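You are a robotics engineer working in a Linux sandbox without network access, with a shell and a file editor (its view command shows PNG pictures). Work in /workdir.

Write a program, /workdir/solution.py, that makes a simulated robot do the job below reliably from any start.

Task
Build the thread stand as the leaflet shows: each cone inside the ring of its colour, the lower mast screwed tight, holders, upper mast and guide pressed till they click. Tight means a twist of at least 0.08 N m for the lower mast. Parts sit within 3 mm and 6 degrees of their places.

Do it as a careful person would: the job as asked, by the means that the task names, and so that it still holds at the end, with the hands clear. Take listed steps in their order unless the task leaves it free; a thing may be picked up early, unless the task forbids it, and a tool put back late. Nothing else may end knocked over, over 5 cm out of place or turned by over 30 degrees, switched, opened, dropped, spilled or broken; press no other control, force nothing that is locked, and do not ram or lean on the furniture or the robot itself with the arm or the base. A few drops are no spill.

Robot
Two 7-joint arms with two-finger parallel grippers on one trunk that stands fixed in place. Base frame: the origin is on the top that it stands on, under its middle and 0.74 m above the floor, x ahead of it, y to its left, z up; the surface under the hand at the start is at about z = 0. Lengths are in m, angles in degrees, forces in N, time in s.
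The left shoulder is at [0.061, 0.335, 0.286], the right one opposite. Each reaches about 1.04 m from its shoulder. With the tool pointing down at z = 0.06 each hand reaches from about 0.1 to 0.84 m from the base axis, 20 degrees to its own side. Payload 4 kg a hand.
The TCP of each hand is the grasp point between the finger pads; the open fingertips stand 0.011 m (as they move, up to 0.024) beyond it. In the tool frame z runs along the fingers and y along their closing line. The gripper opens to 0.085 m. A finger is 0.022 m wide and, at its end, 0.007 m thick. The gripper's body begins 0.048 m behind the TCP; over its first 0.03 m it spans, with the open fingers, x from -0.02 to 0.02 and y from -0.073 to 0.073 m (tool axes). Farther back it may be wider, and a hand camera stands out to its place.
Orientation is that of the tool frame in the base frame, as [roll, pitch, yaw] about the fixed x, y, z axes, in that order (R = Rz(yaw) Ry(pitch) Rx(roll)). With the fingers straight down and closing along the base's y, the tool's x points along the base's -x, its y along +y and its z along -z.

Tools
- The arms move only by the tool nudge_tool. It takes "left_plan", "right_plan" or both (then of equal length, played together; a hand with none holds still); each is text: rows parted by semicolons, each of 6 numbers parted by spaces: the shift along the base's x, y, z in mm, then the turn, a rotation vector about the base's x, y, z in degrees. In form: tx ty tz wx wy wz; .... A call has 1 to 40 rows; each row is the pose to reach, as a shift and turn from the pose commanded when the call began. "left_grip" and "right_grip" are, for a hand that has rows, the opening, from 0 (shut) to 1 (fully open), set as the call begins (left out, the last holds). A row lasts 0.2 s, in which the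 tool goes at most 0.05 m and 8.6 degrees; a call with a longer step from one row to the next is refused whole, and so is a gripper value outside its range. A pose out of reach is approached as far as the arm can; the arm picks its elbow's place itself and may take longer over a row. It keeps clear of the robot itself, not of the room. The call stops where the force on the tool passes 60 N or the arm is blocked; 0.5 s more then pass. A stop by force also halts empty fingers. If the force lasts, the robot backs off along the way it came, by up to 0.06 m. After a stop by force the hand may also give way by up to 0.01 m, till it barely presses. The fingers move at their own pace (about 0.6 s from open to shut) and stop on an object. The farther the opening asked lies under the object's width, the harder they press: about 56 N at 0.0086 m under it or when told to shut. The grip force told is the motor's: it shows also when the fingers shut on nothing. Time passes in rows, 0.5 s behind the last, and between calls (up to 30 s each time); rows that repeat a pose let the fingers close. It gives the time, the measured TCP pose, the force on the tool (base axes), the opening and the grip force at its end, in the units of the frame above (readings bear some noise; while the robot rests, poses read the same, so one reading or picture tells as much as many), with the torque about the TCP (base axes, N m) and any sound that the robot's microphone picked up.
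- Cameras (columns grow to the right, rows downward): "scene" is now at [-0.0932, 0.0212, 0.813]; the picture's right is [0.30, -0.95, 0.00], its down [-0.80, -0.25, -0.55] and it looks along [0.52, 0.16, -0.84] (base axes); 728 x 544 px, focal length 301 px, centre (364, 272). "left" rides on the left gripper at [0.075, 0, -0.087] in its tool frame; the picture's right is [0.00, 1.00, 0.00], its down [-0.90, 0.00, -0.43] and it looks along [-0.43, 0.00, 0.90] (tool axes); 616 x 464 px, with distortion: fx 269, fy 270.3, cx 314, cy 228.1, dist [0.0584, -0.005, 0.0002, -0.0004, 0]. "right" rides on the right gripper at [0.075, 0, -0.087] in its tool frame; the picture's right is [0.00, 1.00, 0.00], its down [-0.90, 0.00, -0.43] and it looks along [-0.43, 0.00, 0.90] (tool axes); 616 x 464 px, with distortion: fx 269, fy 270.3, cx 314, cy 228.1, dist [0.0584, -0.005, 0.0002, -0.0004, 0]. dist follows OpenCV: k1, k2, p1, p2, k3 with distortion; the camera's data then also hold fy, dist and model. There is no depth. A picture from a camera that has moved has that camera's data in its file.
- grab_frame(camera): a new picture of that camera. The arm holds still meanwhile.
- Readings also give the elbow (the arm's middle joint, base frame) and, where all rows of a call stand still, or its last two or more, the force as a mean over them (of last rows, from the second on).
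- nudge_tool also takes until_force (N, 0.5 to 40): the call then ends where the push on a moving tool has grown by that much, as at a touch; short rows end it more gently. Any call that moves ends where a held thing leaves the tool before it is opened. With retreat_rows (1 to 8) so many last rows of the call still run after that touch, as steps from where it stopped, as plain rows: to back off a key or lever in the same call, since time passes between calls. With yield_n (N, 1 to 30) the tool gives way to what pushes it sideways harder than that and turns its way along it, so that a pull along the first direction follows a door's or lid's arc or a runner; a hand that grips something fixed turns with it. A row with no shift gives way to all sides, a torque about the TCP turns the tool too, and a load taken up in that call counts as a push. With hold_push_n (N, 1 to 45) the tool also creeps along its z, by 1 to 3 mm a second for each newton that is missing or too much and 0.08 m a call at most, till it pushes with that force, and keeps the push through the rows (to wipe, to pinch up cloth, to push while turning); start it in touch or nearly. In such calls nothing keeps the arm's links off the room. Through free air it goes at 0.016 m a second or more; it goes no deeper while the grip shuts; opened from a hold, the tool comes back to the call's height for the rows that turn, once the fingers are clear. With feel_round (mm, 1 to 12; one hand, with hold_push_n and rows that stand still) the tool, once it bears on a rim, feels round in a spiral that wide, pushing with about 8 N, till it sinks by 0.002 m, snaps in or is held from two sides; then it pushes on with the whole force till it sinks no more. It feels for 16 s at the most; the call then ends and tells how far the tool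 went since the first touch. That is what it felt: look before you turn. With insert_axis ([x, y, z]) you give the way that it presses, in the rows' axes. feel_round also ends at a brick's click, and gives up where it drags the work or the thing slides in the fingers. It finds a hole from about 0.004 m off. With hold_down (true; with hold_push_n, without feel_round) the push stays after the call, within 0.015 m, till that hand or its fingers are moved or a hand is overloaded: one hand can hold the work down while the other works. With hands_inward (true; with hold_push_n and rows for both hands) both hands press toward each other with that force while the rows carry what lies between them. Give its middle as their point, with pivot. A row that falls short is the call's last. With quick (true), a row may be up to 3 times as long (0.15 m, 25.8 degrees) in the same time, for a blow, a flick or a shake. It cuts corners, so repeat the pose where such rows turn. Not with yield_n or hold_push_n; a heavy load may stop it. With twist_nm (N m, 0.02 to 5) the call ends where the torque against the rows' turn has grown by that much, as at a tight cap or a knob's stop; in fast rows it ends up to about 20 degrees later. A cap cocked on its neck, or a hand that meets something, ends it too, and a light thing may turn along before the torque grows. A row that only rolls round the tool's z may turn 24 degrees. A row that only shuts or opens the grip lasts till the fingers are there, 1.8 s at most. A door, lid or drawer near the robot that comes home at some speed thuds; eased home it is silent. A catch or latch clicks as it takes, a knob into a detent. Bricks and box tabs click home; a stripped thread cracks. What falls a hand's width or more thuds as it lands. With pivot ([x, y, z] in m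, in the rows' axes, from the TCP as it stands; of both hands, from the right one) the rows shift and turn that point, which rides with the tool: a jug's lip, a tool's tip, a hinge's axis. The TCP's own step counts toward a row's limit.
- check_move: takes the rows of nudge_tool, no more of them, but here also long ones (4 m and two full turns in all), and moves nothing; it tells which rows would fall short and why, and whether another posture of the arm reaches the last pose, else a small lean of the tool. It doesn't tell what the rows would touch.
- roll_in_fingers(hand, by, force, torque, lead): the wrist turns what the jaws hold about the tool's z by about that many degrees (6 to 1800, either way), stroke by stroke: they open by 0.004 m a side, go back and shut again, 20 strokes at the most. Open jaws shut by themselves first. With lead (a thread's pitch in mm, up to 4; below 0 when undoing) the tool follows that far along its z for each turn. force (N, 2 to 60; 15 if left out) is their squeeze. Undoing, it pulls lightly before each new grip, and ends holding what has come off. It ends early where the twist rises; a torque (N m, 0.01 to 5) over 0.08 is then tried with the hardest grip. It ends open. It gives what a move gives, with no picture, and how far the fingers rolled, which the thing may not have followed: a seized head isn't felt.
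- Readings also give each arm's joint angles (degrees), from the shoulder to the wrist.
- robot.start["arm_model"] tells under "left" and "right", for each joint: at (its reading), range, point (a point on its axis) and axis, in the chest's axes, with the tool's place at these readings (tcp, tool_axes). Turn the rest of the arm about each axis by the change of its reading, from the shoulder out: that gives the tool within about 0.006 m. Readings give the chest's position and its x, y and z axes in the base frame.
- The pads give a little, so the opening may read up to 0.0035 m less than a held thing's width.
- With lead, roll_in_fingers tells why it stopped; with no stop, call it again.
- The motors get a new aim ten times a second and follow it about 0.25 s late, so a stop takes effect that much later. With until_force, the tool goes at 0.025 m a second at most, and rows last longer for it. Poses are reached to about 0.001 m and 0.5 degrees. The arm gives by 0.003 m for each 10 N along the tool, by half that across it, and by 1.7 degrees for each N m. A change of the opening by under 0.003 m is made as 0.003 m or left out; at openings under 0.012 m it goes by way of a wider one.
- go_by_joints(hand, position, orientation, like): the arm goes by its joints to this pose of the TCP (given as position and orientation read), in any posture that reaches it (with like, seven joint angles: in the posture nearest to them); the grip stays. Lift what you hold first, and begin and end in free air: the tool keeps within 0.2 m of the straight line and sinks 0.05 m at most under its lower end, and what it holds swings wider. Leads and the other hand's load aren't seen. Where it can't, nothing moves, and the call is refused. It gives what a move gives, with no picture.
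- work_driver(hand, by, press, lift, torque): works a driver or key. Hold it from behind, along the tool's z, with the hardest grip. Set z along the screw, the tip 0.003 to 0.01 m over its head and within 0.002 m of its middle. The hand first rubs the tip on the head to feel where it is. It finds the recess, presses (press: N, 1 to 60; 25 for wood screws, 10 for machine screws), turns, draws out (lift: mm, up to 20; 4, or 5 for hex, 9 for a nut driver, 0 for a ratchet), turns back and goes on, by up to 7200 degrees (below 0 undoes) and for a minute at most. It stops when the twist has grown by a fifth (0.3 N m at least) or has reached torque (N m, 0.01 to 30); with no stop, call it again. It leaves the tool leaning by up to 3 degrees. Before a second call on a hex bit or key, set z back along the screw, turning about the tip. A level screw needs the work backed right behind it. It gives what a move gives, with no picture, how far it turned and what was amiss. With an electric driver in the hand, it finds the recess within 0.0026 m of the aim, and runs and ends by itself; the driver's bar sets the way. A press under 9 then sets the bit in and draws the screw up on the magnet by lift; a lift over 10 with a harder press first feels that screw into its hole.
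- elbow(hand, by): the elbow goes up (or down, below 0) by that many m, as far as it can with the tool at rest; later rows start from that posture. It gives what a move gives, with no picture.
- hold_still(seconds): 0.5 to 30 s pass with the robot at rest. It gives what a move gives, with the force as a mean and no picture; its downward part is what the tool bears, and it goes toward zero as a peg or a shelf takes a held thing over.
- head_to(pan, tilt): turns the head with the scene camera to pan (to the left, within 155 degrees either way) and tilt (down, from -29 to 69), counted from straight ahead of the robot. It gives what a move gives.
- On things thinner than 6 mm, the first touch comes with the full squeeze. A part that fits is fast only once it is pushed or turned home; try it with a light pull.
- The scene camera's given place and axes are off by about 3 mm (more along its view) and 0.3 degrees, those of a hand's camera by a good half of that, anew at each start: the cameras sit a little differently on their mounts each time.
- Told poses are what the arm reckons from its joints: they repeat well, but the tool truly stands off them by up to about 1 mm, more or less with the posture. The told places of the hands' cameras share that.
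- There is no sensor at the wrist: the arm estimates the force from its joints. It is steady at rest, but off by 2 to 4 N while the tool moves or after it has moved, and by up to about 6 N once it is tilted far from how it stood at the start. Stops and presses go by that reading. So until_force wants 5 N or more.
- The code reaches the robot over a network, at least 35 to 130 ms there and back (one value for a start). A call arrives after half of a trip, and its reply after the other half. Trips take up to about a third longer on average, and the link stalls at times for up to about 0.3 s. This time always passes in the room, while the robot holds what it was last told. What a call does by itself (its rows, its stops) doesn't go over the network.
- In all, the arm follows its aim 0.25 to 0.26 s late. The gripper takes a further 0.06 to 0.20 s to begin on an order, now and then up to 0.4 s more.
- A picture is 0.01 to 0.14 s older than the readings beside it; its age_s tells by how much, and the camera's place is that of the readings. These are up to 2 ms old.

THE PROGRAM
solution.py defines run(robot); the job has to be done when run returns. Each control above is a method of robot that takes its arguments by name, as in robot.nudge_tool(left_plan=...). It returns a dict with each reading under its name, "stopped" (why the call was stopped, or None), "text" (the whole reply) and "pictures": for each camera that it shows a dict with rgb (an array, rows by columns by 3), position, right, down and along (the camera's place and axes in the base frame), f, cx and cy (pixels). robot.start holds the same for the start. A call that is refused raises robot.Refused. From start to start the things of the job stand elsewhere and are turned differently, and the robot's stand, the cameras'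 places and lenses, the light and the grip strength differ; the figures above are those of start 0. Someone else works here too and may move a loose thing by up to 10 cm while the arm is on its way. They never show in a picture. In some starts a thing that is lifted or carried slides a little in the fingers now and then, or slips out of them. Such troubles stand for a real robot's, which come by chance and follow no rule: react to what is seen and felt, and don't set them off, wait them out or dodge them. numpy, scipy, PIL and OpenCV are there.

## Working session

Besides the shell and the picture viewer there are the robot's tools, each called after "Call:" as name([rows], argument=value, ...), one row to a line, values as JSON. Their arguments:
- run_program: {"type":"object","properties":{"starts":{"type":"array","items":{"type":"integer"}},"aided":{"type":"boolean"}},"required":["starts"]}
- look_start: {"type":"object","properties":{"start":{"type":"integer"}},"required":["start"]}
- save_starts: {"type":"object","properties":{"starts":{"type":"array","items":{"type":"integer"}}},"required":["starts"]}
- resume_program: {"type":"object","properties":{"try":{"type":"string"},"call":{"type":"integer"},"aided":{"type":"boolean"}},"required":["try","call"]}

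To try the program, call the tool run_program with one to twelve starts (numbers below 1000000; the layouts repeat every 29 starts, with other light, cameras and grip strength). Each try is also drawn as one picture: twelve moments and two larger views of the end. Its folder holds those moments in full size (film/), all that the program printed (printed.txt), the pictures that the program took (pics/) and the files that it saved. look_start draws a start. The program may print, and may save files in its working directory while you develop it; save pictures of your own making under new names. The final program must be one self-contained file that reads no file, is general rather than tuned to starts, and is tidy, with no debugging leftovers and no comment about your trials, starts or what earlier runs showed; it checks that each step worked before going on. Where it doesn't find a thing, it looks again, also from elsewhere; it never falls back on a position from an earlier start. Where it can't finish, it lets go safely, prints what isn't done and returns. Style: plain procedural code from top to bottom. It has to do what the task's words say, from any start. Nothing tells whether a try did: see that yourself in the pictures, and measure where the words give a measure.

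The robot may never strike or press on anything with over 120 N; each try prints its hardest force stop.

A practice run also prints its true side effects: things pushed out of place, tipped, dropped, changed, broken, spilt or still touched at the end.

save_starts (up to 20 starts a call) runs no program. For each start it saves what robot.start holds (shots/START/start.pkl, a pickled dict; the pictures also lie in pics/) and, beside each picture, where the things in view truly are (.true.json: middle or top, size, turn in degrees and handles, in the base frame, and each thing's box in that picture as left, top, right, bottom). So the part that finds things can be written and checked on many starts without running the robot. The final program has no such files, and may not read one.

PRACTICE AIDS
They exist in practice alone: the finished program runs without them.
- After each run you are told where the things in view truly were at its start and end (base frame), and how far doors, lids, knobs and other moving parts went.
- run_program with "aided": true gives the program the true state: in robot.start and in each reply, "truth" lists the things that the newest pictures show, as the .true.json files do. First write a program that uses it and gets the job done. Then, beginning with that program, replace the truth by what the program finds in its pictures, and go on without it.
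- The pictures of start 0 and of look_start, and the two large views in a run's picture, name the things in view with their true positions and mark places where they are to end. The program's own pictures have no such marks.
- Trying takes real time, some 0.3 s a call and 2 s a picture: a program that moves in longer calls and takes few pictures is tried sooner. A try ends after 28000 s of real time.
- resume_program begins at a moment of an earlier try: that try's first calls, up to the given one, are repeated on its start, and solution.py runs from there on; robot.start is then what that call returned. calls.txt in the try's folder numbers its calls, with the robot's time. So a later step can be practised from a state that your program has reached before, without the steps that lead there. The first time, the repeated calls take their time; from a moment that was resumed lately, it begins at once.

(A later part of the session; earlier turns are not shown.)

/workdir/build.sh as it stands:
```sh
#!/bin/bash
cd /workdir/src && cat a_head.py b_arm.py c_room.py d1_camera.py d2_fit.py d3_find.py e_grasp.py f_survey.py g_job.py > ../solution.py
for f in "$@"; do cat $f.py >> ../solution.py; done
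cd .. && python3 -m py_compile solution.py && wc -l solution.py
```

```bash
cd /workdir && cat src/g_job.py
```

```text
# ---------------------------------------------------------------- taking and carrying

# How far under a part's width the jaws are sent.
SQUEEZE = {"cup": 0.004, "holder": 0.008, "cone": 0.006, "lower": 0.01, "upper": 0.01, "guide": 0.01}


def as_turned(hand, q):
    """The pose with its yaw counted from the hand's present one."""
    return np.r_[q[:3], pose_of(hand)[3] + wrap(q[3] - pose_of(hand)[3]), q[4:]]


def approach(hand, poses, way_of, width=None, skip=(), load=None):
    """Travels to the outer end of the way of the best pose that can be got to; returns that pose."""
    for q in [*poses[:3], *poses[3::3]]:
        if travel(hand, way_of(q)[-1], width, skip, load, then=[q]):
            return as_turned(hand, q)
        S["shunned"].append((hand, q))
    raise Trouble("the %s hand finds no way there" % hand)


def regrip_pose(thing, was, q):
    """The grip q, planned for the thing as it was thought to be, on the thing as now known."""
    if upright(thing):
        yaws = q[3] + wrap(np.concatenate(grip_yaws(thing)) - q[3])
        return grip_poses(thing, [yaws[abs(yaws - q[3]).argmin()] if thing["kind"] in ("holder", "guide") else q[3]], q[4])[0]
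    station = (q[:3] + pad_reach(was, q[4]) * frame(q)[:, 2] - was["foot"]) @ was["axis"]
    yaw = q[3] + wrap(bearing(thing["axis"]) - bearing(was["axis"]))
    return grip_poses(thing, [yaw], q[4], station - grip_of(thing)[0], q[5])[0]


def held_thing(p, axes):
    """The held thing as it stands with the tool at p."""
    held = S["held"]
    return {**held["thing"], "foot": p + axes @ held["foot"], "axis": axes @ held["axis"], "yaw": float(bearing(axes @ held["mark"]))}


def check_hold(hand):
    held = S["held"]
    if opening(hand) < held["width"] - SQUEEZE[held["kind"]] + 0.0015:
        raise Trouble("the %s is not between the fingers" % held["kind"])


def see_hold(view):
    """Finds whether the held thing has slid down in the fingers or swung about the pads."""
    held, (p, axes) = S["held"], view["tool"]
    expected = held_thing(p, axes)
    arm = middle_of(expected) - p - (fingertip(held["width"]) - 0.01) * axes[:, 2]
    freedoms = np.array([np.r_[-0.001 * UP, 0, 0, 0], np.r_[np.cross(np.radians(axes[:, 1]), arm), axes[:, 1]]])
    best, worth = expected, max(edge_match(refine(expected, [view], freedoms[:1] / 100), view)[0] + 0.04, 0.3)
    for turn in (0, *range(-30, 31, 6)):
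        trial = shifted(expected, np.r_[turn_matrix(turn * axes[:, 1]) @ arm - arm, turn * axes[:, 1]])
        trial = refine(slide(trial, [view], freedoms[:1], np.arange(-2.0, 16)[:, None]), [view], freedoms[:1 + bool(turn)])
        match = edge_match(trial, view)[0] - 0.1 * bool(turn)
        if match > worth and np.linalg.norm(trial["foot"] - expected["foot"]) > 0.002:
            best, worth = trial, match
    held.update(foot=axes.T @ (best["foot"] - p) * [1, 0, 1], axis=unit(axes.T @ best["axis"] * [1, 0, 1]))


def take(hand, thing, poses):
    """Grips a thing, and lifts it unless it is threaded on its seat. False if a closer look calls for another grip."""
    width = grip_of(thing)[2]
    use(hand, thing["foot"])
    q = approach(hand, poses, way_out, width + PLAY)
    views, was, planned = [snap(hand)], dict(thing), q
    check_unmoved(views + [snap("scene")], skip=[thing])
    if not locate(thing, views, 0.008):
        raise Trouble("the %s is no longer where it was" % thing["kind"])
    for other in S["things"]:
        if other is not thing and other["kind"] != "base" and "entry" not in other and np.linalg.norm(other["foot"] - q[:3]) < 0.13:
            locate(other, views, 0.004)
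    q = regrip_pose(thing, was, planned)
    if slack(hand, way_out(q), width + PLAY, itself(thing)).min() < -0.0015:
        S["shunned"].append((hand, planned))
        return False
    reply = follow(hand, way_out(q)[[4, 2]], step=0.012)
    if not reply["stopped"]:
        views.append(snap(hand))
        if not locate(thing, views, 0.003):
            follow(hand, way_out(q)[[4]], step=0.012)
            raise Trouble("the %s is no longer where it was" % thing["kind"])
        q = regrip_pose(thing, was, planned)
        reply = follow(hand, way_out(q)[[2, 0]], step=0.004, until_force=8)
    if reply["stopped"] and pose_of(hand)[2] > q[2] + 0.002:
        follow(hand, way_out(q)[[2, 4]], step=0.012)
        S["shunned"].append((hand, q))
        raise Trouble("the fingers met something beside the %s" % thing["kind"])
    set_opening(hand, width - SQUEEZE[thing["kind"]])
    S["held"] = {**in_hand(thing, *measured(hand)), "hand": hand, "thing": thing}
    if abs(opening(hand) - width) > 0.0045 or opening(hand) < width - SQUEEZE[thing["kind"]] + 0.0015:
        let_go(hand, way_out(q)[[2, 4]])
        raise Trouble("the fingers did not shut on the %s as they should" % thing["kind"])
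    if not thing.get("threaded"):
        follow(hand, way_out(q, 0.07 if thing.pop("on", None) else 0.02)[[2, 4]], step=0.012)
        check_hold(hand)
        see_hold(snap(hand))
    return True


def let_go(hand, way):
    """Takes the load off the arm, opens the fingers and withdraws them along this way."""
    if abs(S["reading"][hand + "_force"][2]) > 5:
        follow(hand, [pose_of(hand)], step=0.004)
    set_opening(hand, max(opening(hand), S["held"]["width"]) + PLAY)
    S["held"] = None
    follow(hand, [as_turned(hand, q) for q in way], step=0.012)


def carry(hand, goal):
    """Brings the held thing over the goal; returns the pose that would put it there."""
    held = S["held"]
    poses = placings(hand, held, goal, [held["thing"]])[0]
    q = approach(hand, poses, lambda q: way_off(q, goal), None, [held["thing"]], load_balls(held))
    check_hold(hand)
    return q


def aim_at(hand, goal, q):
    """The pose nearest to q that brings the held thing, as it now lies in the fingers, to the goal."""
    poses = set_poses(S["held"], goal, [q[3]])
    return as_turned(hand, poses[abs(wrap(poses[:, 3] - q[3])).argmin()])


def spot_is_bare(view, goal):
    """Whether the table is bare where the held thing is to stand, as far as that thing lets it be seen."""
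    probes = middle_of(goal) * [1, 1, 0] + lattice(*[np.linspace(-0.03, 0.03, 7)] * 2, [0.0])
    sight = probes[:, None] + np.linspace(0, 1, 50)[:, None] * (view["position"] - probes)[:, None]
    rods = [rod for thing in S["things"] if thing is not S["held"]["thing"] for rod in rods_of(thing)]
    at = pixels(view, probes[rod_gap(sight, rods + rods_of(held_thing(*view["tool"]))).min(1) > 0.005]).T
    ground = view["open"] * (1 - view["class"]["table"] - view["class"]["mat"])
    return at.size == 0 or (sample(ground, *at) > 0.6).sum() < 8


def set_down(hand, goal):
    """Stands or lays the held thing on the table."""
    thing = S["held"]["thing"]
    q = carry(hand, goal)
    view = snap(hand)
    see_hold(view)
    if not spot_is_bare(view, goal):
        S["ground"][tuple(slice(max(n - 4, 0), n + 5) for n in ((goal["foot"] - GRID_LOW) / CELL).astype(int)[:2])] = 0
        raise Trouble("something is where the %s was to go" % thing["kind"])
    q = aim_at(hand, goal, q)
    follow(hand, [*way_off(q, goal)[[4, 2]], raised(q, 0.014)], step=0.012)
    follow(hand, [raised(q, -0.006)], step=0.002, until_force=6)
    check_hold(hand)
    placed = held_thing(*measured(hand))
    thing.update(foot=np.r_[placed["foot"][:2], goal["foot"][2]], axis=goal["axis"], yaw=placed["yaw"])
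    let_go(hand, way_off(pose_of(hand), goal)[[2, 4]])
    if not locate(thing, [snap(hand)]) and upright(thing) and abs(q[4]) < 20:
        raise Trouble("the %s does not stand where it was put" % thing["kind"])


def put_away(hand):
    """Frees the hand by setting its load on a bare spot."""
    held, here = S["held"], measured(hand)[0]
    thing = held["thing"]
    spots = sorted(free_spots(thing, room_for(thing))[:10], key=lambda spot: np.linalg.norm(spot - here))
    goals = [{**thing, "foot": spot, "axis": UP} for spot in spots]
    if thing["kind"] in LYING_GRIP:
        goals += [laid_down(thing, spot, direction) for spot in free_spots(thing, 0.06) for direction in range(0, 360, 45)]
    for goal in goals:
        if len(placings(hand, held, goal, [thing])[0]):
            return set_down(hand, goal)
    raise Trouble("there is no room to put the %s down" % thing["kind"])


# ---------------------------------------------------------------- fitting parts to the stand

CLICKING = ("holder", "upper", "guide")


def sink(hand, q):
    """Lowers the hand toward q till it bears; returns how far above q it then stands."""
    follow(hand, [raised(q, -0.004)], step=0.003, until_force=8)
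    return pose_of(hand)[2] - q[2]


def thread_on(hand, kind, k):
    """Lowers the held part onto its spindle or peg; returns the pose that has it at its seat."""
    seat = seat_for(kind, k)
    q = carry(hand, seat)
    for _ in range(4):
        view = snap(hand)
        see_hold(view)
        if not locate_stand(view, [held_thing(*view["tool"])]):
            raise Trouble("the base is no longer where it was")
        was, seat = seat, seat_for(kind, k)
        q = aim_at(hand, seat, q)
        room = slack(hand, way_off(q, seat), S["held"]["width"], [S["held"]["thing"], *seat["on"]]).min()
        if np.linalg.norm(seat["foot"] - was["foot"]) > 0.01 or room < -0.003:
            q = carry(hand, seat)
            continue
        if abs(q[4]) > (5 if kind == "lower" else 16):
            break
        follow(hand, [way_off(q, seat)[-1], raised(q, seat["entry"] + 0.005)], step=0.008)
        above = sink(hand, q)
        check_hold(hand)
        if seat["entry"] - 0.004 < above < seat["entry"] + 0.005 or kind == "cone" and above > 0.004:
            stay(hand, hold_push_n=10, feel_round=4, insert_axis=[0, 0, -1])
            S["aim"][hand] = measured(hand)
            q[:2] = pose_of(hand)[:2]
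            above = sink(hand, q)
            check_hold(hand)
        if above < (0.01 if kind == "cone" else seat["entry"] - 0.004):
            return np.r_[pose_of(hand)[:2], q[2:]]
        follow(hand, [way_off(q, seat)[-1]], step=0.008)
        check_hold(hand)
    raise Trouble("the %s does not go onto its seat" % kind)


def press(hand, q, clicks):
    """Presses down on the part that has its seat at q, harder and harder till it clicks."""
    for depth in (0.008, 0.013, 0.017, 0.018):
        if S["sounds"].count("snap") < clicks:
            follow(hand, [raised(q, max(min(pose_of(hand)[2] - q[2], 0.002) - depth, -0.025))], step=0.002)
    return S["sounds"].count("snap") >= clicks


def screw_tight(hand):
    """Turns the lower mast in till the twist rises, and watches that the base stays."""
    S["held"] = None
    for _ in range(8):
        reply = command("roll_in_fingers", hand, by=480, force=25, torque=0.15, lead=1.25)
        if "twist" in str(reply["stopped"]):
            return
    raise Trouble("the lower mast does not get tight")


def fit(hand, k):
    """Fits the held part to the stand and checks that it sits; if it does not, it counts as loose again."""
    thing = S["held"]["thing"]
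    kind, S["sounds"], fast = thing["kind"], "", True
    if thing.get("threaded"):
        q = raised(pose_of(hand), SEAT[kind][0] - thing["foot"][2])
    else:
        q = thread_on(hand, kind, k)
    if kind == "lower":
        screw_tight(hand)
        set_opening(hand, GRIP[kind][2] + PLAY)
        follow(hand, [raised(pose_of(hand), 0.06)], step=0.012)
    else:
        if kind in CLICKING:
            fast = press(hand, q, 1 + (kind == "guide" and ("upper", 0) in S["unclicked"]))
        let_go(hand, [raised(pose_of(hand), 0.06)])
    S["things"] = [other for other in S["things"] if other is not thing]
    view = snap(hand)
    locate_stand(view, [seat_of(S["base"], kind, k)])
    part = part_on_seat(sort_of(kind, k), k, [view])
    if part["likeness"] < 0.2:
        raise Trouble("the %s is not to be seen on its seat" % kind)
    if is_home(part) and (fast or thing.get("threaded")):
        S["unclicked"] = [] if fast and kind == "guide" else S["unclicked"] + [(kind, k)] * (not fast)
        count_built(kind, k)
    else:
        S["things"].append(part)


def count_built(kind, k):
    S["built"].append((kind, k))
    S["things"].append(seat_of(S["base"], kind, k))


# ---------------------------------------------------------------- the job

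STEPS = (("lower", 1), ("cup", 3), ("holder", 3), ("cone", 3), ("upper", 1), ("guide", 1))


def left_to_do():
    return [(kind, k) for kind, count in STEPS for k in range(count) if (kind, k) not in S["built"]]


def plan_next():
    """The best next move among the parts of the leaflet's present step: (thing, place, hand, poses, goal)."""
    kind = left_to_do()[0][0]
    pairs = [(thing, k) for step, k in left_to_do() for thing in S["things"]
             if step == kind and "entry" not in thing and same_sort(thing, sort_of(kind, k))]
    if not pairs:
        raise Trouble("no %s is to be seen" % kind)
    for thing, k in pairs:
        for hand, _, poses, _ in grips(thing, FIT_LEANS[:1], itself(thing))[:1] if thing.get("threaded") else ():
            return thing, thing["place"], hand, poses, seat_for(kind, thing["place"])
    moves = [(direct_move(thing, seat_for(kind, k)), thing, k) for thing, k in pairs]
    moves = sorted([move for move in moves if move[0]], key=lambda move: -move[0][0])
    if moves and moves[0][0][0] > 0.003:
        return moves[0][1], moves[0][2], *moves[0][0][1:]
    thing, k = moves[0][1:] if moves else pairs[0]
    move = next_move(thing, seat_for(kind, k))
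    if not move or move[0] < 0.002:
        clearing = clearing_move(thing)
        if clearing and (not move or clearing[1][0] > move[0] + 0.001):
            return clearing[0], k, *clearing[1][1:]
    if not move and not thing.get("looked round"):
        thing["looked round"] = True
        map_room(look_round(middle_of(thing), 0.2, 6) + look_closely([thing]), anew=False)
        return plan_next()
    if not move:
        raise Trouble("no grip leaves room to move the %s" % kind)
    return thing, k, *move[1:]


def free_hands():
    """After a mishap, puts down what is held, or opens the fingers that have lost it."""
    for _ in range(3):
        if not S["held"]:
            return
        hand = S["held"]["hand"]
        try:
            check_hold(hand)
        except Trouble:
            S["held"] = None
            return
        try:
            put_away(hand)
        except Trouble as trouble:
            print("Trouble:", trouble)


def run(robot):
    S.clear()
    S.update({"robot": robot, "reading": dict(robot.start), "parked": dict.fromkeys(HANDS, False), "things": [], "built": [],
              "held": None, "sounds": "", "shunned": [], "leaflets": [], "unclicked": [], "table colour": {},
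              "mount": {camera: np.zeros(6) for camera in (*HANDS, "scene")}})
    S["aim"] = {hand: measured(hand) for hand in HANDS}
    S["room"] = np.broadcast_to(GRID_LOW[2] + CELL * np.arange(GRID_SHAPE[2]) - TALLEST, GRID_SHAPE).copy()
    read_arm_model(robot.start)
    troubles, surveyed = 0, False
    while left_to_do() and troubles < 6:
        try:
            if not surveyed:
                survey(left_to_do())
                surveyed = True
                for part in [thing for thing in S["things"] if "on" in thing and not thing["threaded"] and is_home(thing)]:
                    S["things"] = [other for other in S["things"] if other is not part]
                    count_built(part["kind"], part["place"])
            thing, k, hand, poses, goal = plan_next()
            if not take(hand, thing, poses):
                continue
            if "entry" in goal:
                fit(hand, k)
            else:
                set_down(hand, goal)
        except (Trouble, robot.Refused) as trouble:
            print("Trouble:", trouble)
            troubles, surveyed = troubles + 1, False
            free_hands()
    for hand in HANDS:
        park(hand)
    print("Not done: %s" % left_to_do() if left_to_do() else "The stand is built.")
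```

```bash
cd /workdir && ./build.sh dev_log && cat src/c_room.py src/dev_log.py
```

```text
2000 solution.py

# ---------------------------------------------------------------- what the hand must keep clear of

TALLEST, HIGH = 0.27, 0.36
CELL = 0.01
GRID_LOW = np.array([-0.5, -1.2, 0.005])
GRID_SHAPE = (170, 240, 32)


def radius_at(kind, height):
    radii, heights = np.array(PROFILE[kind]).T
    return np.interp(height, heights, radii)


def length_of(kind):
    return PROFILE[kind][-1][1] if kind in PROFILE else 0.0


def middle_of(thing):
    return thing["foot"] + thing["axis"] * length_of(thing["kind"]) / 2


def spindle(base, k):
    """The foot of a spindle, counted round the base from the red ring."""
    return base["foot"] + RING_CIRCLE * heading(base["yaw"] + 120 * k) + BASE_TOP * UP


def sort_of(kind, k):
    return {"kind": kind, **({"colour": COLOURS[k]} if kind == "cone" else {})}


def seat_of(base, kind, k):
    """A part as it sits on the base when fitted; its entry is how far above that it first meets the stand."""
    height, entry = SEAT[kind]
    foot = spindle(base, k) if kind in ("cup", "holder", "cone") else base["foot"] + BASE_TOP * UP
    return {**sort_of(kind, k), "foot": foot + (height - BASE_TOP) * UP, "axis": UP, "yaw": base["yaw"], "entry": entry, "place": k}


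def seat_for(kind, k):
    """A part's seat, with the things of the stand that it goes onto."""
    seat = seat_of(S["base"], kind, k)
    under = [part for part in S["things"] if "entry" in part and np.linalg.norm((part["foot"] - seat["foot"])[:2]) < 0.01]
    return {**seat, "on": [S["base"]] + under}


def itself(thing):
    """A thing and what it is threaded on: what a hand that takes it need not keep clear of."""
    return [thing, *thing.get("on", [])]


def built_parts(base):
    return [seat_of(base, kind, k) for kind, k in S["built"]]


def rods_of(thing):
    """A thing as flat-ended rods (from, to, radius)."""
    foot, axis, kind = thing["foot"], thing["axis"], thing["kind"]
    if kind == "base":
        return [(foot, foot + BASE_TOP * UP, BASE_RADIUS), (foot, foot + STUD_TOP * UP, 0.004)] + [
            (spindle(thing, k), spindle(thing, k) + (SPINDLE_TOP - BASE_TOP) * UP, 0.003) for k in range(3)]
    if kind == "block":
        along = heading(thing["yaw"])
        pegs = [foot + side * 0.028 * along for side in (-1, 1)]
        return [(foot + t * along, foot + t * along + 0.012 * UP, 0.022) for t in np.linspace(-0.034, 0.034, 5)] + [
            (peg, peg + 0.022 * UP, 0.004) for peg in pegs]
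    rods = [(foot + z0 * axis, foot + z1 * axis, max(r0, r1))
            for (r0, z0), (r1, z1) in zip(PROFILE[kind][:-1], PROFILE[kind][1:]) if z1 > z0]
    if kind == "guide":
        hub = foot + ARM_HEIGHT * axis
        rods += [(hub, hub + 0.067 * heading(thing["yaw"] + 120 * k), 0.004) for k in range(3)]
    return rods


def rod_gap(points, rods, within=0.08):
    """Distance of each point to the nearest rod."""
    gap = np.full(points.shape[:-1], 1.0)
    low, high = points.reshape(-1, 3).min(0), points.reshape(-1, 3).max(0)
    for a, b, radius in rods:
        if np.any(np.minimum(a, b) - radius - within > high) or np.any(np.maximum(a, b) + radius + within < low):
            continue
        d = points - (a + b) / 2
        along = d @ unit(b - a)
        side = np.sqrt(np.maximum(np.einsum("...i,...i", d, d) - along ** 2, 0)) - radius
        end = abs(along) - np.linalg.norm(b - a) / 2
        gap = np.minimum(gap, np.hypot(np.maximum(side, 0), np.maximum(end, 0)) + np.minimum(np.maximum(side, end), 0))
    return gap


def leaflet_gap(points):
    gap = np.full(points.shape[:-1], 1.0)
    for leaflet in S["leaflets"]:
        offsets = points - leaflet["foot"]
        along, across = abs(offsets @ heading(leaflet["yaw"])), offsets @ heading(leaflet["yaw"] + 90)
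        if np.min(np.maximum(along - 0.21, abs(across) - 0.0965)) > 0.15:
            continue
        for half, corners in EASEL:
            sides = [(a, unit([b[1] - a[1], a[0] - b[0]])) for a, b in zip(corners, corners[1:] + corners[:1])]
            out = np.maximum.reduce([(across - a[0]) * n[0] + (points[..., 2] - a[1]) * n[1] for a, n in sides]
                                    + [points[..., 2] - corners[-1][1]])
            gap = np.minimum(gap, np.hypot(np.maximum(out, 0), np.maximum(along - half, 0)) + np.minimum(np.maximum(out, along - half), 0))
    return gap


def map_gap(points):
    """Distance of each point to the leaflets and, less a margin, to all that is not known to be free."""
    index = (points.reshape(-1, 3) - GRID_LOW) / CELL
    over = np.maximum(index[:, 2] - GRID_SHAPE[2] + 1, 0) * CELL
    gap = ndimage.map_coordinates(S["room"], index.T, order=1, mode="nearest") + 0.7 * over - 0.003
    return np.minimum(gap.reshape(points.shape[:-1]), leaflet_gap(points))


def ground_gap(points):
    """Distance of each point to where the table is not known to be bare."""
    gap = ndimage.map_coordinates(S["ground"], ((points - GRID_LOW) / CELL)[:, :2].T, order=1, mode="nearest")
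    return np.minimum(gap, leaflet_gap(points * [1, 1, 0]))


def high_pose(hand, swing, reach=0.3):
    place = S["arm"][hand]["shoulder"] + reach * heading(swing)
    return np.array([place[0], place[1], HIGH, swing, 0, 0])


def parking_pose(hand):
    return high_pose(hand, 110 if hand == "left" else -110, 0.27)


def fixed_rods():
    """The head's post and the arms' columns."""
    return [(np.zeros(3), 0.1 * UP, 0.052), (np.array([-0.06, 0, 0.1]), np.array([0.075, 0, 0.1]), 0.026),
            (np.array([0.0, 0, 0.1]), np.array([-0.08, 0, 0.9]), 0.025)] + [
        (S["arm"][hand]["shoulder"] * [1, 1, 0], S["arm"][hand]["shoulder"] + 0.05 * UP, 0.05) for hand in HANDS]


def other_arm(hand, as_is):
    """The other arm: as it stands, or as it will stand when parked."""
    other = HANDS[hand == "left"]
    shoulder, (tcp, axes) = S["arm"][other]["shoulder"], measured(other)
    elbow = np.array(S["reading"][other + "_elbow"])
    if not as_is:
        q = parking_pose(other)
        tcp, axes, elbow = q[:3], frame(q), posture(other, q)[0]
    wrist = tcp - 0.31 * axes[:, 2]
    return [(shoulder, elbow + 0.12 * (elbow - shoulder), 0.055), (elbow, wrist + 0.12 * (wrist - elbow), 0.055),
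            (wrist, tcp + 0.02 * axes[:, 2], 0.09)]


def slack(hand, q, width, skip=(), load=None, as_is=False):
    """For each pose, the room to spare between the arm and all else (below 0: too near or out of reach)."""
    q = np.asarray(q, float)
    balls = hand_balls(width)
    if load is not None:
        balls = np.vstack([balls, load])
    elbow, wrist, roll, spare = posture(hand, q)
    points = q[..., None, :3] + np.einsum("...ij,bj->...bi", frame(q), balls[:, :3])
    radius, wanted = balls[:, 3], balls[:, 4]
    rods = [rod for thing in S["things"] if not any(thing is other for other in skip) for rod in rods_of(thing)]
    shoulder = S["arm"][hand]["shoulder"]
    body = fixed_rods() + other_arm(hand, as_is)
    gap = np.minimum(np.minimum(rod_gap(points, rods), map_gap(points)) - wanted, rod_gap(points, body) - 0.01) - radius
    gap = np.minimum(gap, np.where(wanted > 0.003, points[..., 2] - radius - wanted, 1)).min(-1)
    t = np.linspace(0, 1, 6)[:, None]
    links = np.concatenate([wrist[..., None, :] * (1 - t) + elbow[..., None, :] * t,
                            elbow[..., None, :] * (1 - t[1:4]) + shoulder * t[1:4]], -2)
    body = [rod for rod in body if np.linalg.norm(rod[1] - shoulder) > 0.06]
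    gap = np.minimum(gap, np.minimum(rod_gap(links, body) - 0.06, map_gap(links) - 0.067).min(-1))
    return np.minimum(gap, 0.002 * spare)


def roll_spare(hand, q):
    return 166 - abs(posture(hand, np.asarray(q, float))[2])


def path_slack(hand, points, width, skip=(), load=None):
    """The least room to spare on a path, excused near its ends as far as the ends themselves lack it."""
    path = subdivide(points, 0.02, 10)
    roll = np.unwrap(posture(hand, path)[2], period=360)
    if abs(roll[0]) > 120 and S["arm"][hand]["roll sign"] * S["reading"][hand + "_joint angles"][6] * roll[0] < 0:
        roll -= 360 * np.sign(roll[0])
    if np.any(abs(roll) > max(168, abs(roll[0]) + 3)) or abs(roll[-1]) > 168:
        return -1.0
    room = slack(hand, path, width, skip, load, as_is=True)
    travelled = np.r_[0, np.cumsum(np.linalg.norm(np.diff(path * [1, 1, 1, 0.002, 0.002, 0.002], axis=0), axis=1))]
    wanted = np.minimum.reduce([0.012 + 0 * room, room[0] - 0.003 + 0.15 * travelled,
                                room[-1] - 0.003 + 0.15 * (travelled[-1] - travelled)])
    return float((room - wanted).min())


def routes(hand, start, goal):
    """Ways from one pose to another, the plain ones first."""
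    shoulder = S["arm"][hand]["shoulder"]
    rng = np.random.default_rng(0)
    ends = [np.r_[goal[:3], start[3] + wrap(goal[3] - start[3]) + lap, goal[4:]] for lap in (0, 360, -360)]
    ends = [end for end in ends if abs(end[3] - start[3]) < 520]
    a, b = start[:3] - shoulder, goal[:3] - shoulder
    for end in ends:
        yield [start, end]
    lowest = max(start[2], goal[2])
    for height in [lowest] + [h for h in (0.09, 0.13, 0.17, 0.21, 0.25, 0.30, 0.35, 0.41) if h > lowest + 0.015]:
        for end in ends:
            first, last = np.r_[start[:2], height, start[3:]], np.r_[end[:2], height, end[3:]]
            yield [start, first, last, end]
            t = np.linspace(0, 1, 6)[1:-1]
            for bulge in (0.0, 0.1, -0.1):
                reach = np.hypot(*a[:2]) * (1 - t) + np.hypot(*b[:2]) * t + bulge * np.sin(np.pi * t)
                arc = first + t[:, None] * (last - first)
                arc[:, :2] = (shoulder + reach[:, None] * heading(bearing(a) * (1 - t) + bearing(b) * t))[:, :2]
                yield [start, first, *arc, last, end]
    for _ in range(400):
        end = ends[rng.integers(len(ends))]
        side = rng.uniform(min(bearing(a), bearing(b)) - 30, max(bearing(a), bearing(b)) + 30)
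        middle = (shoulder + rng.uniform(0.25, 0.6) * heading(side))[:2]
        height = rng.uniform(0.18, 0.42)
        yield [start, raised(start, rng.uniform(0, max(height - start[2], 0))),
               np.r_[middle, height, start[3], start[4:] * rng.integers(2)], np.r_[middle, height, end[3], end[4:] * rng.integers(2)],
               raised(end, rng.uniform(0, max(height - end[2], 0))), end]


def find_route(hand, goal, width, skip=(), load=None, then=()):
    """A clear way to the goal that the robot can go, and on through the poses of `then`; or None."""
    start, refusals = pose_of(hand), 0
    for points in routes(hand, start, np.asarray(goal, float)):
        if path_slack(hand, points, width, skip, load) < 0:
            continue
        points = [b for a, b in zip(points[:-1], points[1:]) if np.any(abs(b - a) > 1e-6)] or points[-1:]
        onward = [np.r_[q[:3], points[-1][3] + wrap(q[3] - points[-1][3]), q[4:]] for q in then]
        if in_reach(hand, points + onward):
            return points
        refusals += 1
        if refusals >= 3:
            break
    return None


def lift_elbow(hand):
    top = posture(hand, pose_of(hand))[0][2]
    if S["reading"][hand + "_elbow"][2] < top - 0.04:
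        command("elbow", hand, by=float(top - S["reading"][hand + "_elbow"][2]))


def travel(hand, goal, width=None, skip=(), load=None, then=()):
    """Goes to the goal through free air; False if there is no way."""
    points = find_route(hand, goal, max(opening(hand), width or 0), skip, load, then)
    if points is None:
        return False
    reply = follow(hand, points, width)
    if reply["stopped"]:
        raise Trouble("the %s hand was stopped on its way: %s" % (hand, reply["stopped"]))
    if np.linalg.norm(measured(hand)[0] - goal[:3]) > 0.01:
        raise Trouble("the %s hand fell short" % hand)
    return True


def swing_to(hand, goal):
    """Rises over everything, then goes by the joints into the plain posture with the elbow up."""
    arm, here = S["arm"][hand], pose_of(hand)
    if here[2] < HIGH - 0.015:
        out = here[:3] - arm["shoulder"]
        roll = np.clip(arm["roll sign"] * S["reading"][hand + "_joint angles"][6], -120, 120)
        lifted = [high_pose(hand, bearing(out) + aside, np.clip(np.hypot(*out[:2]), 0.27, far)) + [0, 0, 0, roll, 0, 0]
                  for aside in (0, 20, -20, 45, -45) for far in (0.55, 0.42)]
        if not any(slack(hand, q, opening(hand), as_is=True) > 0 and travel(hand, q) for q in lifted):
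            raise Trouble("the %s hand finds no way up" % hand)
    like = [arm["swing sign"] * bearing(goal[:3] - arm["shoulder"]), -5, 0, 105, 0, 80, 0]
    try:
        reply = command("go_by_joints", hand, position=list(map(float, goal[:3])), like=list(map(float, like)),
                        orientation=list(map(float, Rotation.from_matrix(frame(goal)).as_euler("xyz", degrees=True))))
    except S["robot"].Refused:
        if not travel(hand, goal):
            raise Trouble("the %s arm finds no way round" % hand)
    else:
        if reply["stopped"]:
            raise Trouble("the %s arm was stopped on its way: %s" % (hand, reply["stopped"]))


def park(hand):
    """Puts an arm out of the way, high up beside the robot."""
    if not S["parked"][hand]:
        swing_to(hand, parking_pose(hand))
        S["parked"][hand] = True


def use(hand, toward):
    """Clears the other arm away and readies this one for work at a point."""
    park(HANDS[hand == "left"])
    joints = S["reading"][hand + "_joint angles"]
    if S["parked"][hand] or abs(joints[2]) > 100 or abs(joints[0]) > 160:
        S["parked"][hand] = False
        swing = bearing(toward - S["arm"][hand]["shoulder"])
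        limits = (-55, 120) if hand == "left" else (-120, 55)
        swing_to(hand, high_pose(hand, np.clip(swing, *limits)))
    lift_elbow(hand)


import time,traceback,pickle,builtins
_L=open('log.txt','w');_T={'truth':[]}
_NAMES={'cup':'cone cup','holder':'cone holder','lower':'lower mast','upper':'upper mast','guide':'thread guide','cone':'thread cone','base':'stand base','block':'peg block'}
def log(*a):
    _L.write('%4.0f #%d '%(S['reading']['time_s'],_T.get('n',0))+' '.join(str(x) for x in a)+'\n');_L.flush()
def print(*a):
    log('PRINT',*a);builtins.print('%.0f'%S['reading']['time_s'],*a)
def _mm(v,n=0): return '['+' '.join('%.*f'%(n,1000*x) for x in v)+']'
def _q(q): return _mm(q[:3])+'('+' '.join('%.0f'%x for x in q[3:])+')'
def _err(t):
    c=[x for x in _T['truth'] if (t.get('colour','')+' '+_NAMES[t['kind']]).strip() in x['name'] and 'size' in x]
    if not c: return '-'
    m=middle_of(t)
    if t['kind']=='guide': c=[{**x,'centre':np.array(x['centre'])-0.015*heading(x['yaw']-90)} for x in c]
    x=min(c,key=lambda x:np.linalg.norm(m-x['centre']));d=m-x['centre']
    yaw={'base':wrap(t['yaw']-x['yaw']+90),'guide':wrap(t['yaw']-x['yaw']+90,120),'holder':wrap(t['yaw']-x['yaw'],60)}.get(t['kind'])
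    return 'e'+_mm(d[:2] if t['kind'] in('base','block') else d,1)+(' y%.0f'%yaw if yaw is not None else '')+(' tilt %.0f/%.0f'%(np.degrees(np.arccos(min(t['axis'][2],1))),x['tilt']) if x['tilt'] or t['axis'][2]<0.9997 else '')
class _Robot:
    def __init__(s,r): s.r=r;s.start=r.start;s.Refused=r.Refused
    def __getattr__(s,name):
        def call(**k):
            try: rep=getattr(s.r,name)(**k)
            except s.Refused as e:
                log('REFUSED',name,str(e)[:200]);raise
            finally: _T['n']=_T.get('n',0)+1
            if name=='grab_frame': _T['truth']=rep.get('truth',[]);_T['pics']=_T.get('pics',-1)+1
            st=rep.get('stopped')
            if rep.get('heard') or st and 'force on the tool changed' not in st or name=='roll_in_fingers': log('   *',name,str(st)[:150],rep.get('heard') or '',rep.get('fingers rolled') or '')
            return rep
        return call
def _wrap(name,after,before=None):
    f=globals()[name]
    def g(*a,**k):
        b=before(*a,**k) if before else None
        t0=time.process_time();r=f(*a,**k);_T['cpu']=time.process_time()-t0
        try: after(r,b,*a,**k)
        except Exception: log('logfail',name,traceback.format_exc()[-200:])
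        return r
    globals()[name]=g
def _survey(r,b,wanted):
    log('SURVEY cpu %.0f'%_T['cpu'],len(S['things'])-1-len(S['built']),'of',len(wanted)+1,'leaflets',len(S['leaflets']),[(t['kind'],round(t['likeness'],2),_mm(t['foot']),'' if upright(t) else 'lying') for t in S['things'] if t.get('likeness',1)<0.55 or not upright(t)])
    _T['w']=_T.get('w',0)+1
    pickle.dump({k:(S[k].astype(np.float16) if k=='room' else S[k]) for k in('things','room','ground','mount','leaflets','built')},open('world%d.pkl'%_T['w'],'wb'))
_wrap('survey',_survey)
_wrap('look_closely',lambda r,b,things:log('  close looks',[(t['kind'],round(t.get('likeness',0),2),_mm(t['foot'])) for t in things],len(r)))
_wrap('plan_next',lambda r,b:log('PLAN',r[0]['kind'],r[1],r[2],_q(r[3][0]),'seat' if 'entry' in r[4] else _mm(r[4]['foot'])+('' if upright(r[4]) else 'lying'),'cpu %.0f'%_T['cpu'] if _T['cpu']>3 else ''))
def _loc(r,b,t,views,reach=0.006,*a,**k):
    if reach!=0.004: log('  locate',t['kind'],r,'%.2f'%edge_match(t,views[-1])[0],'d'+_mm(t['foot']-b,1),_err(t))
_wrap('locate',_loc,lambda t,*a,**k:t['foot'].copy())
def _hold(r,b,view):
    t=held_thing(*view['tool']);h=S['held']
    log('  hold %.2f'%edge_match(t,view)[0],'w%.1f'%(1000*opening(h['hand'])),'F%.0f'%S['reading'][h['hand']+'_finger_force'],'d'+_mm((h['foot']-b['foot'])[::2],1),'%.1f'%np.degrees(np.cross(b['axis'],h['axis'])[1]),_err(t))
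def _prehold(v):
    _T.setdefault('holds',[]).append({'pic':_T['pics'],'held':{k:(dict(x) if k=='thing' else x) for k,x in S['held'].items()},'tool':v['tool'],'width':opening(v['camera']),'mount':dict(S['mount']),'truth':_err(held_thing(*v['tool']))})
    _T['holds'][-1]['held']['thing'].pop('on',0)
    pickle.dump(_T['holds'],open('holds.pkl','wb'));return dict(S['held'])
_wrap('see_hold',_hold,_prehold)
_wrap('locate_stand',lambda r,b,view,others=():log('  stand',r,'%.2f'%edge_match(S['base'],view,built_parts(S['base'])+list(others))[0],'d'+_mm((S['base']['foot']-b[0])[:2],1),'%.1f'%wrap(S['base']['yaw']-b[1]),_err(S['base'])),lambda *a:(S['base']['foot'].copy(),S['base']['yaw']))
_wrap('sink',lambda r,b,hand,q:log('  sink %.1f'%(1000*r),'off',_mm((pose_of(hand)-q)[:2],1),'lean %.1f'%q[4]))
_wrap('press',lambda r,b,hand,q,*a,**k:log('  press %.1f'%(1000*(pose_of(hand)[2]-q[2])),S['sounds']))
_wrap('part_on_seat',lambda r,b,sort,k,views:(len(views)==1 or r['likeness']>0.3) and log('  SEATED',r['kind'],k,'%.2f h%.1f t%.0f'%(r['likeness'],1000*(r['foot'][2]-SEAT[r['kind']][0]),np.degrees(np.arccos(min(1,r['axis'][2])))),is_home(r),'truth',_err(seat_of(S['base'],r['kind'],k))))
_run=run
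def run(robot):
    try: _run(_Robot(robot))
    except Exception:
        log('CRASH',traceback.format_exc());raise
```

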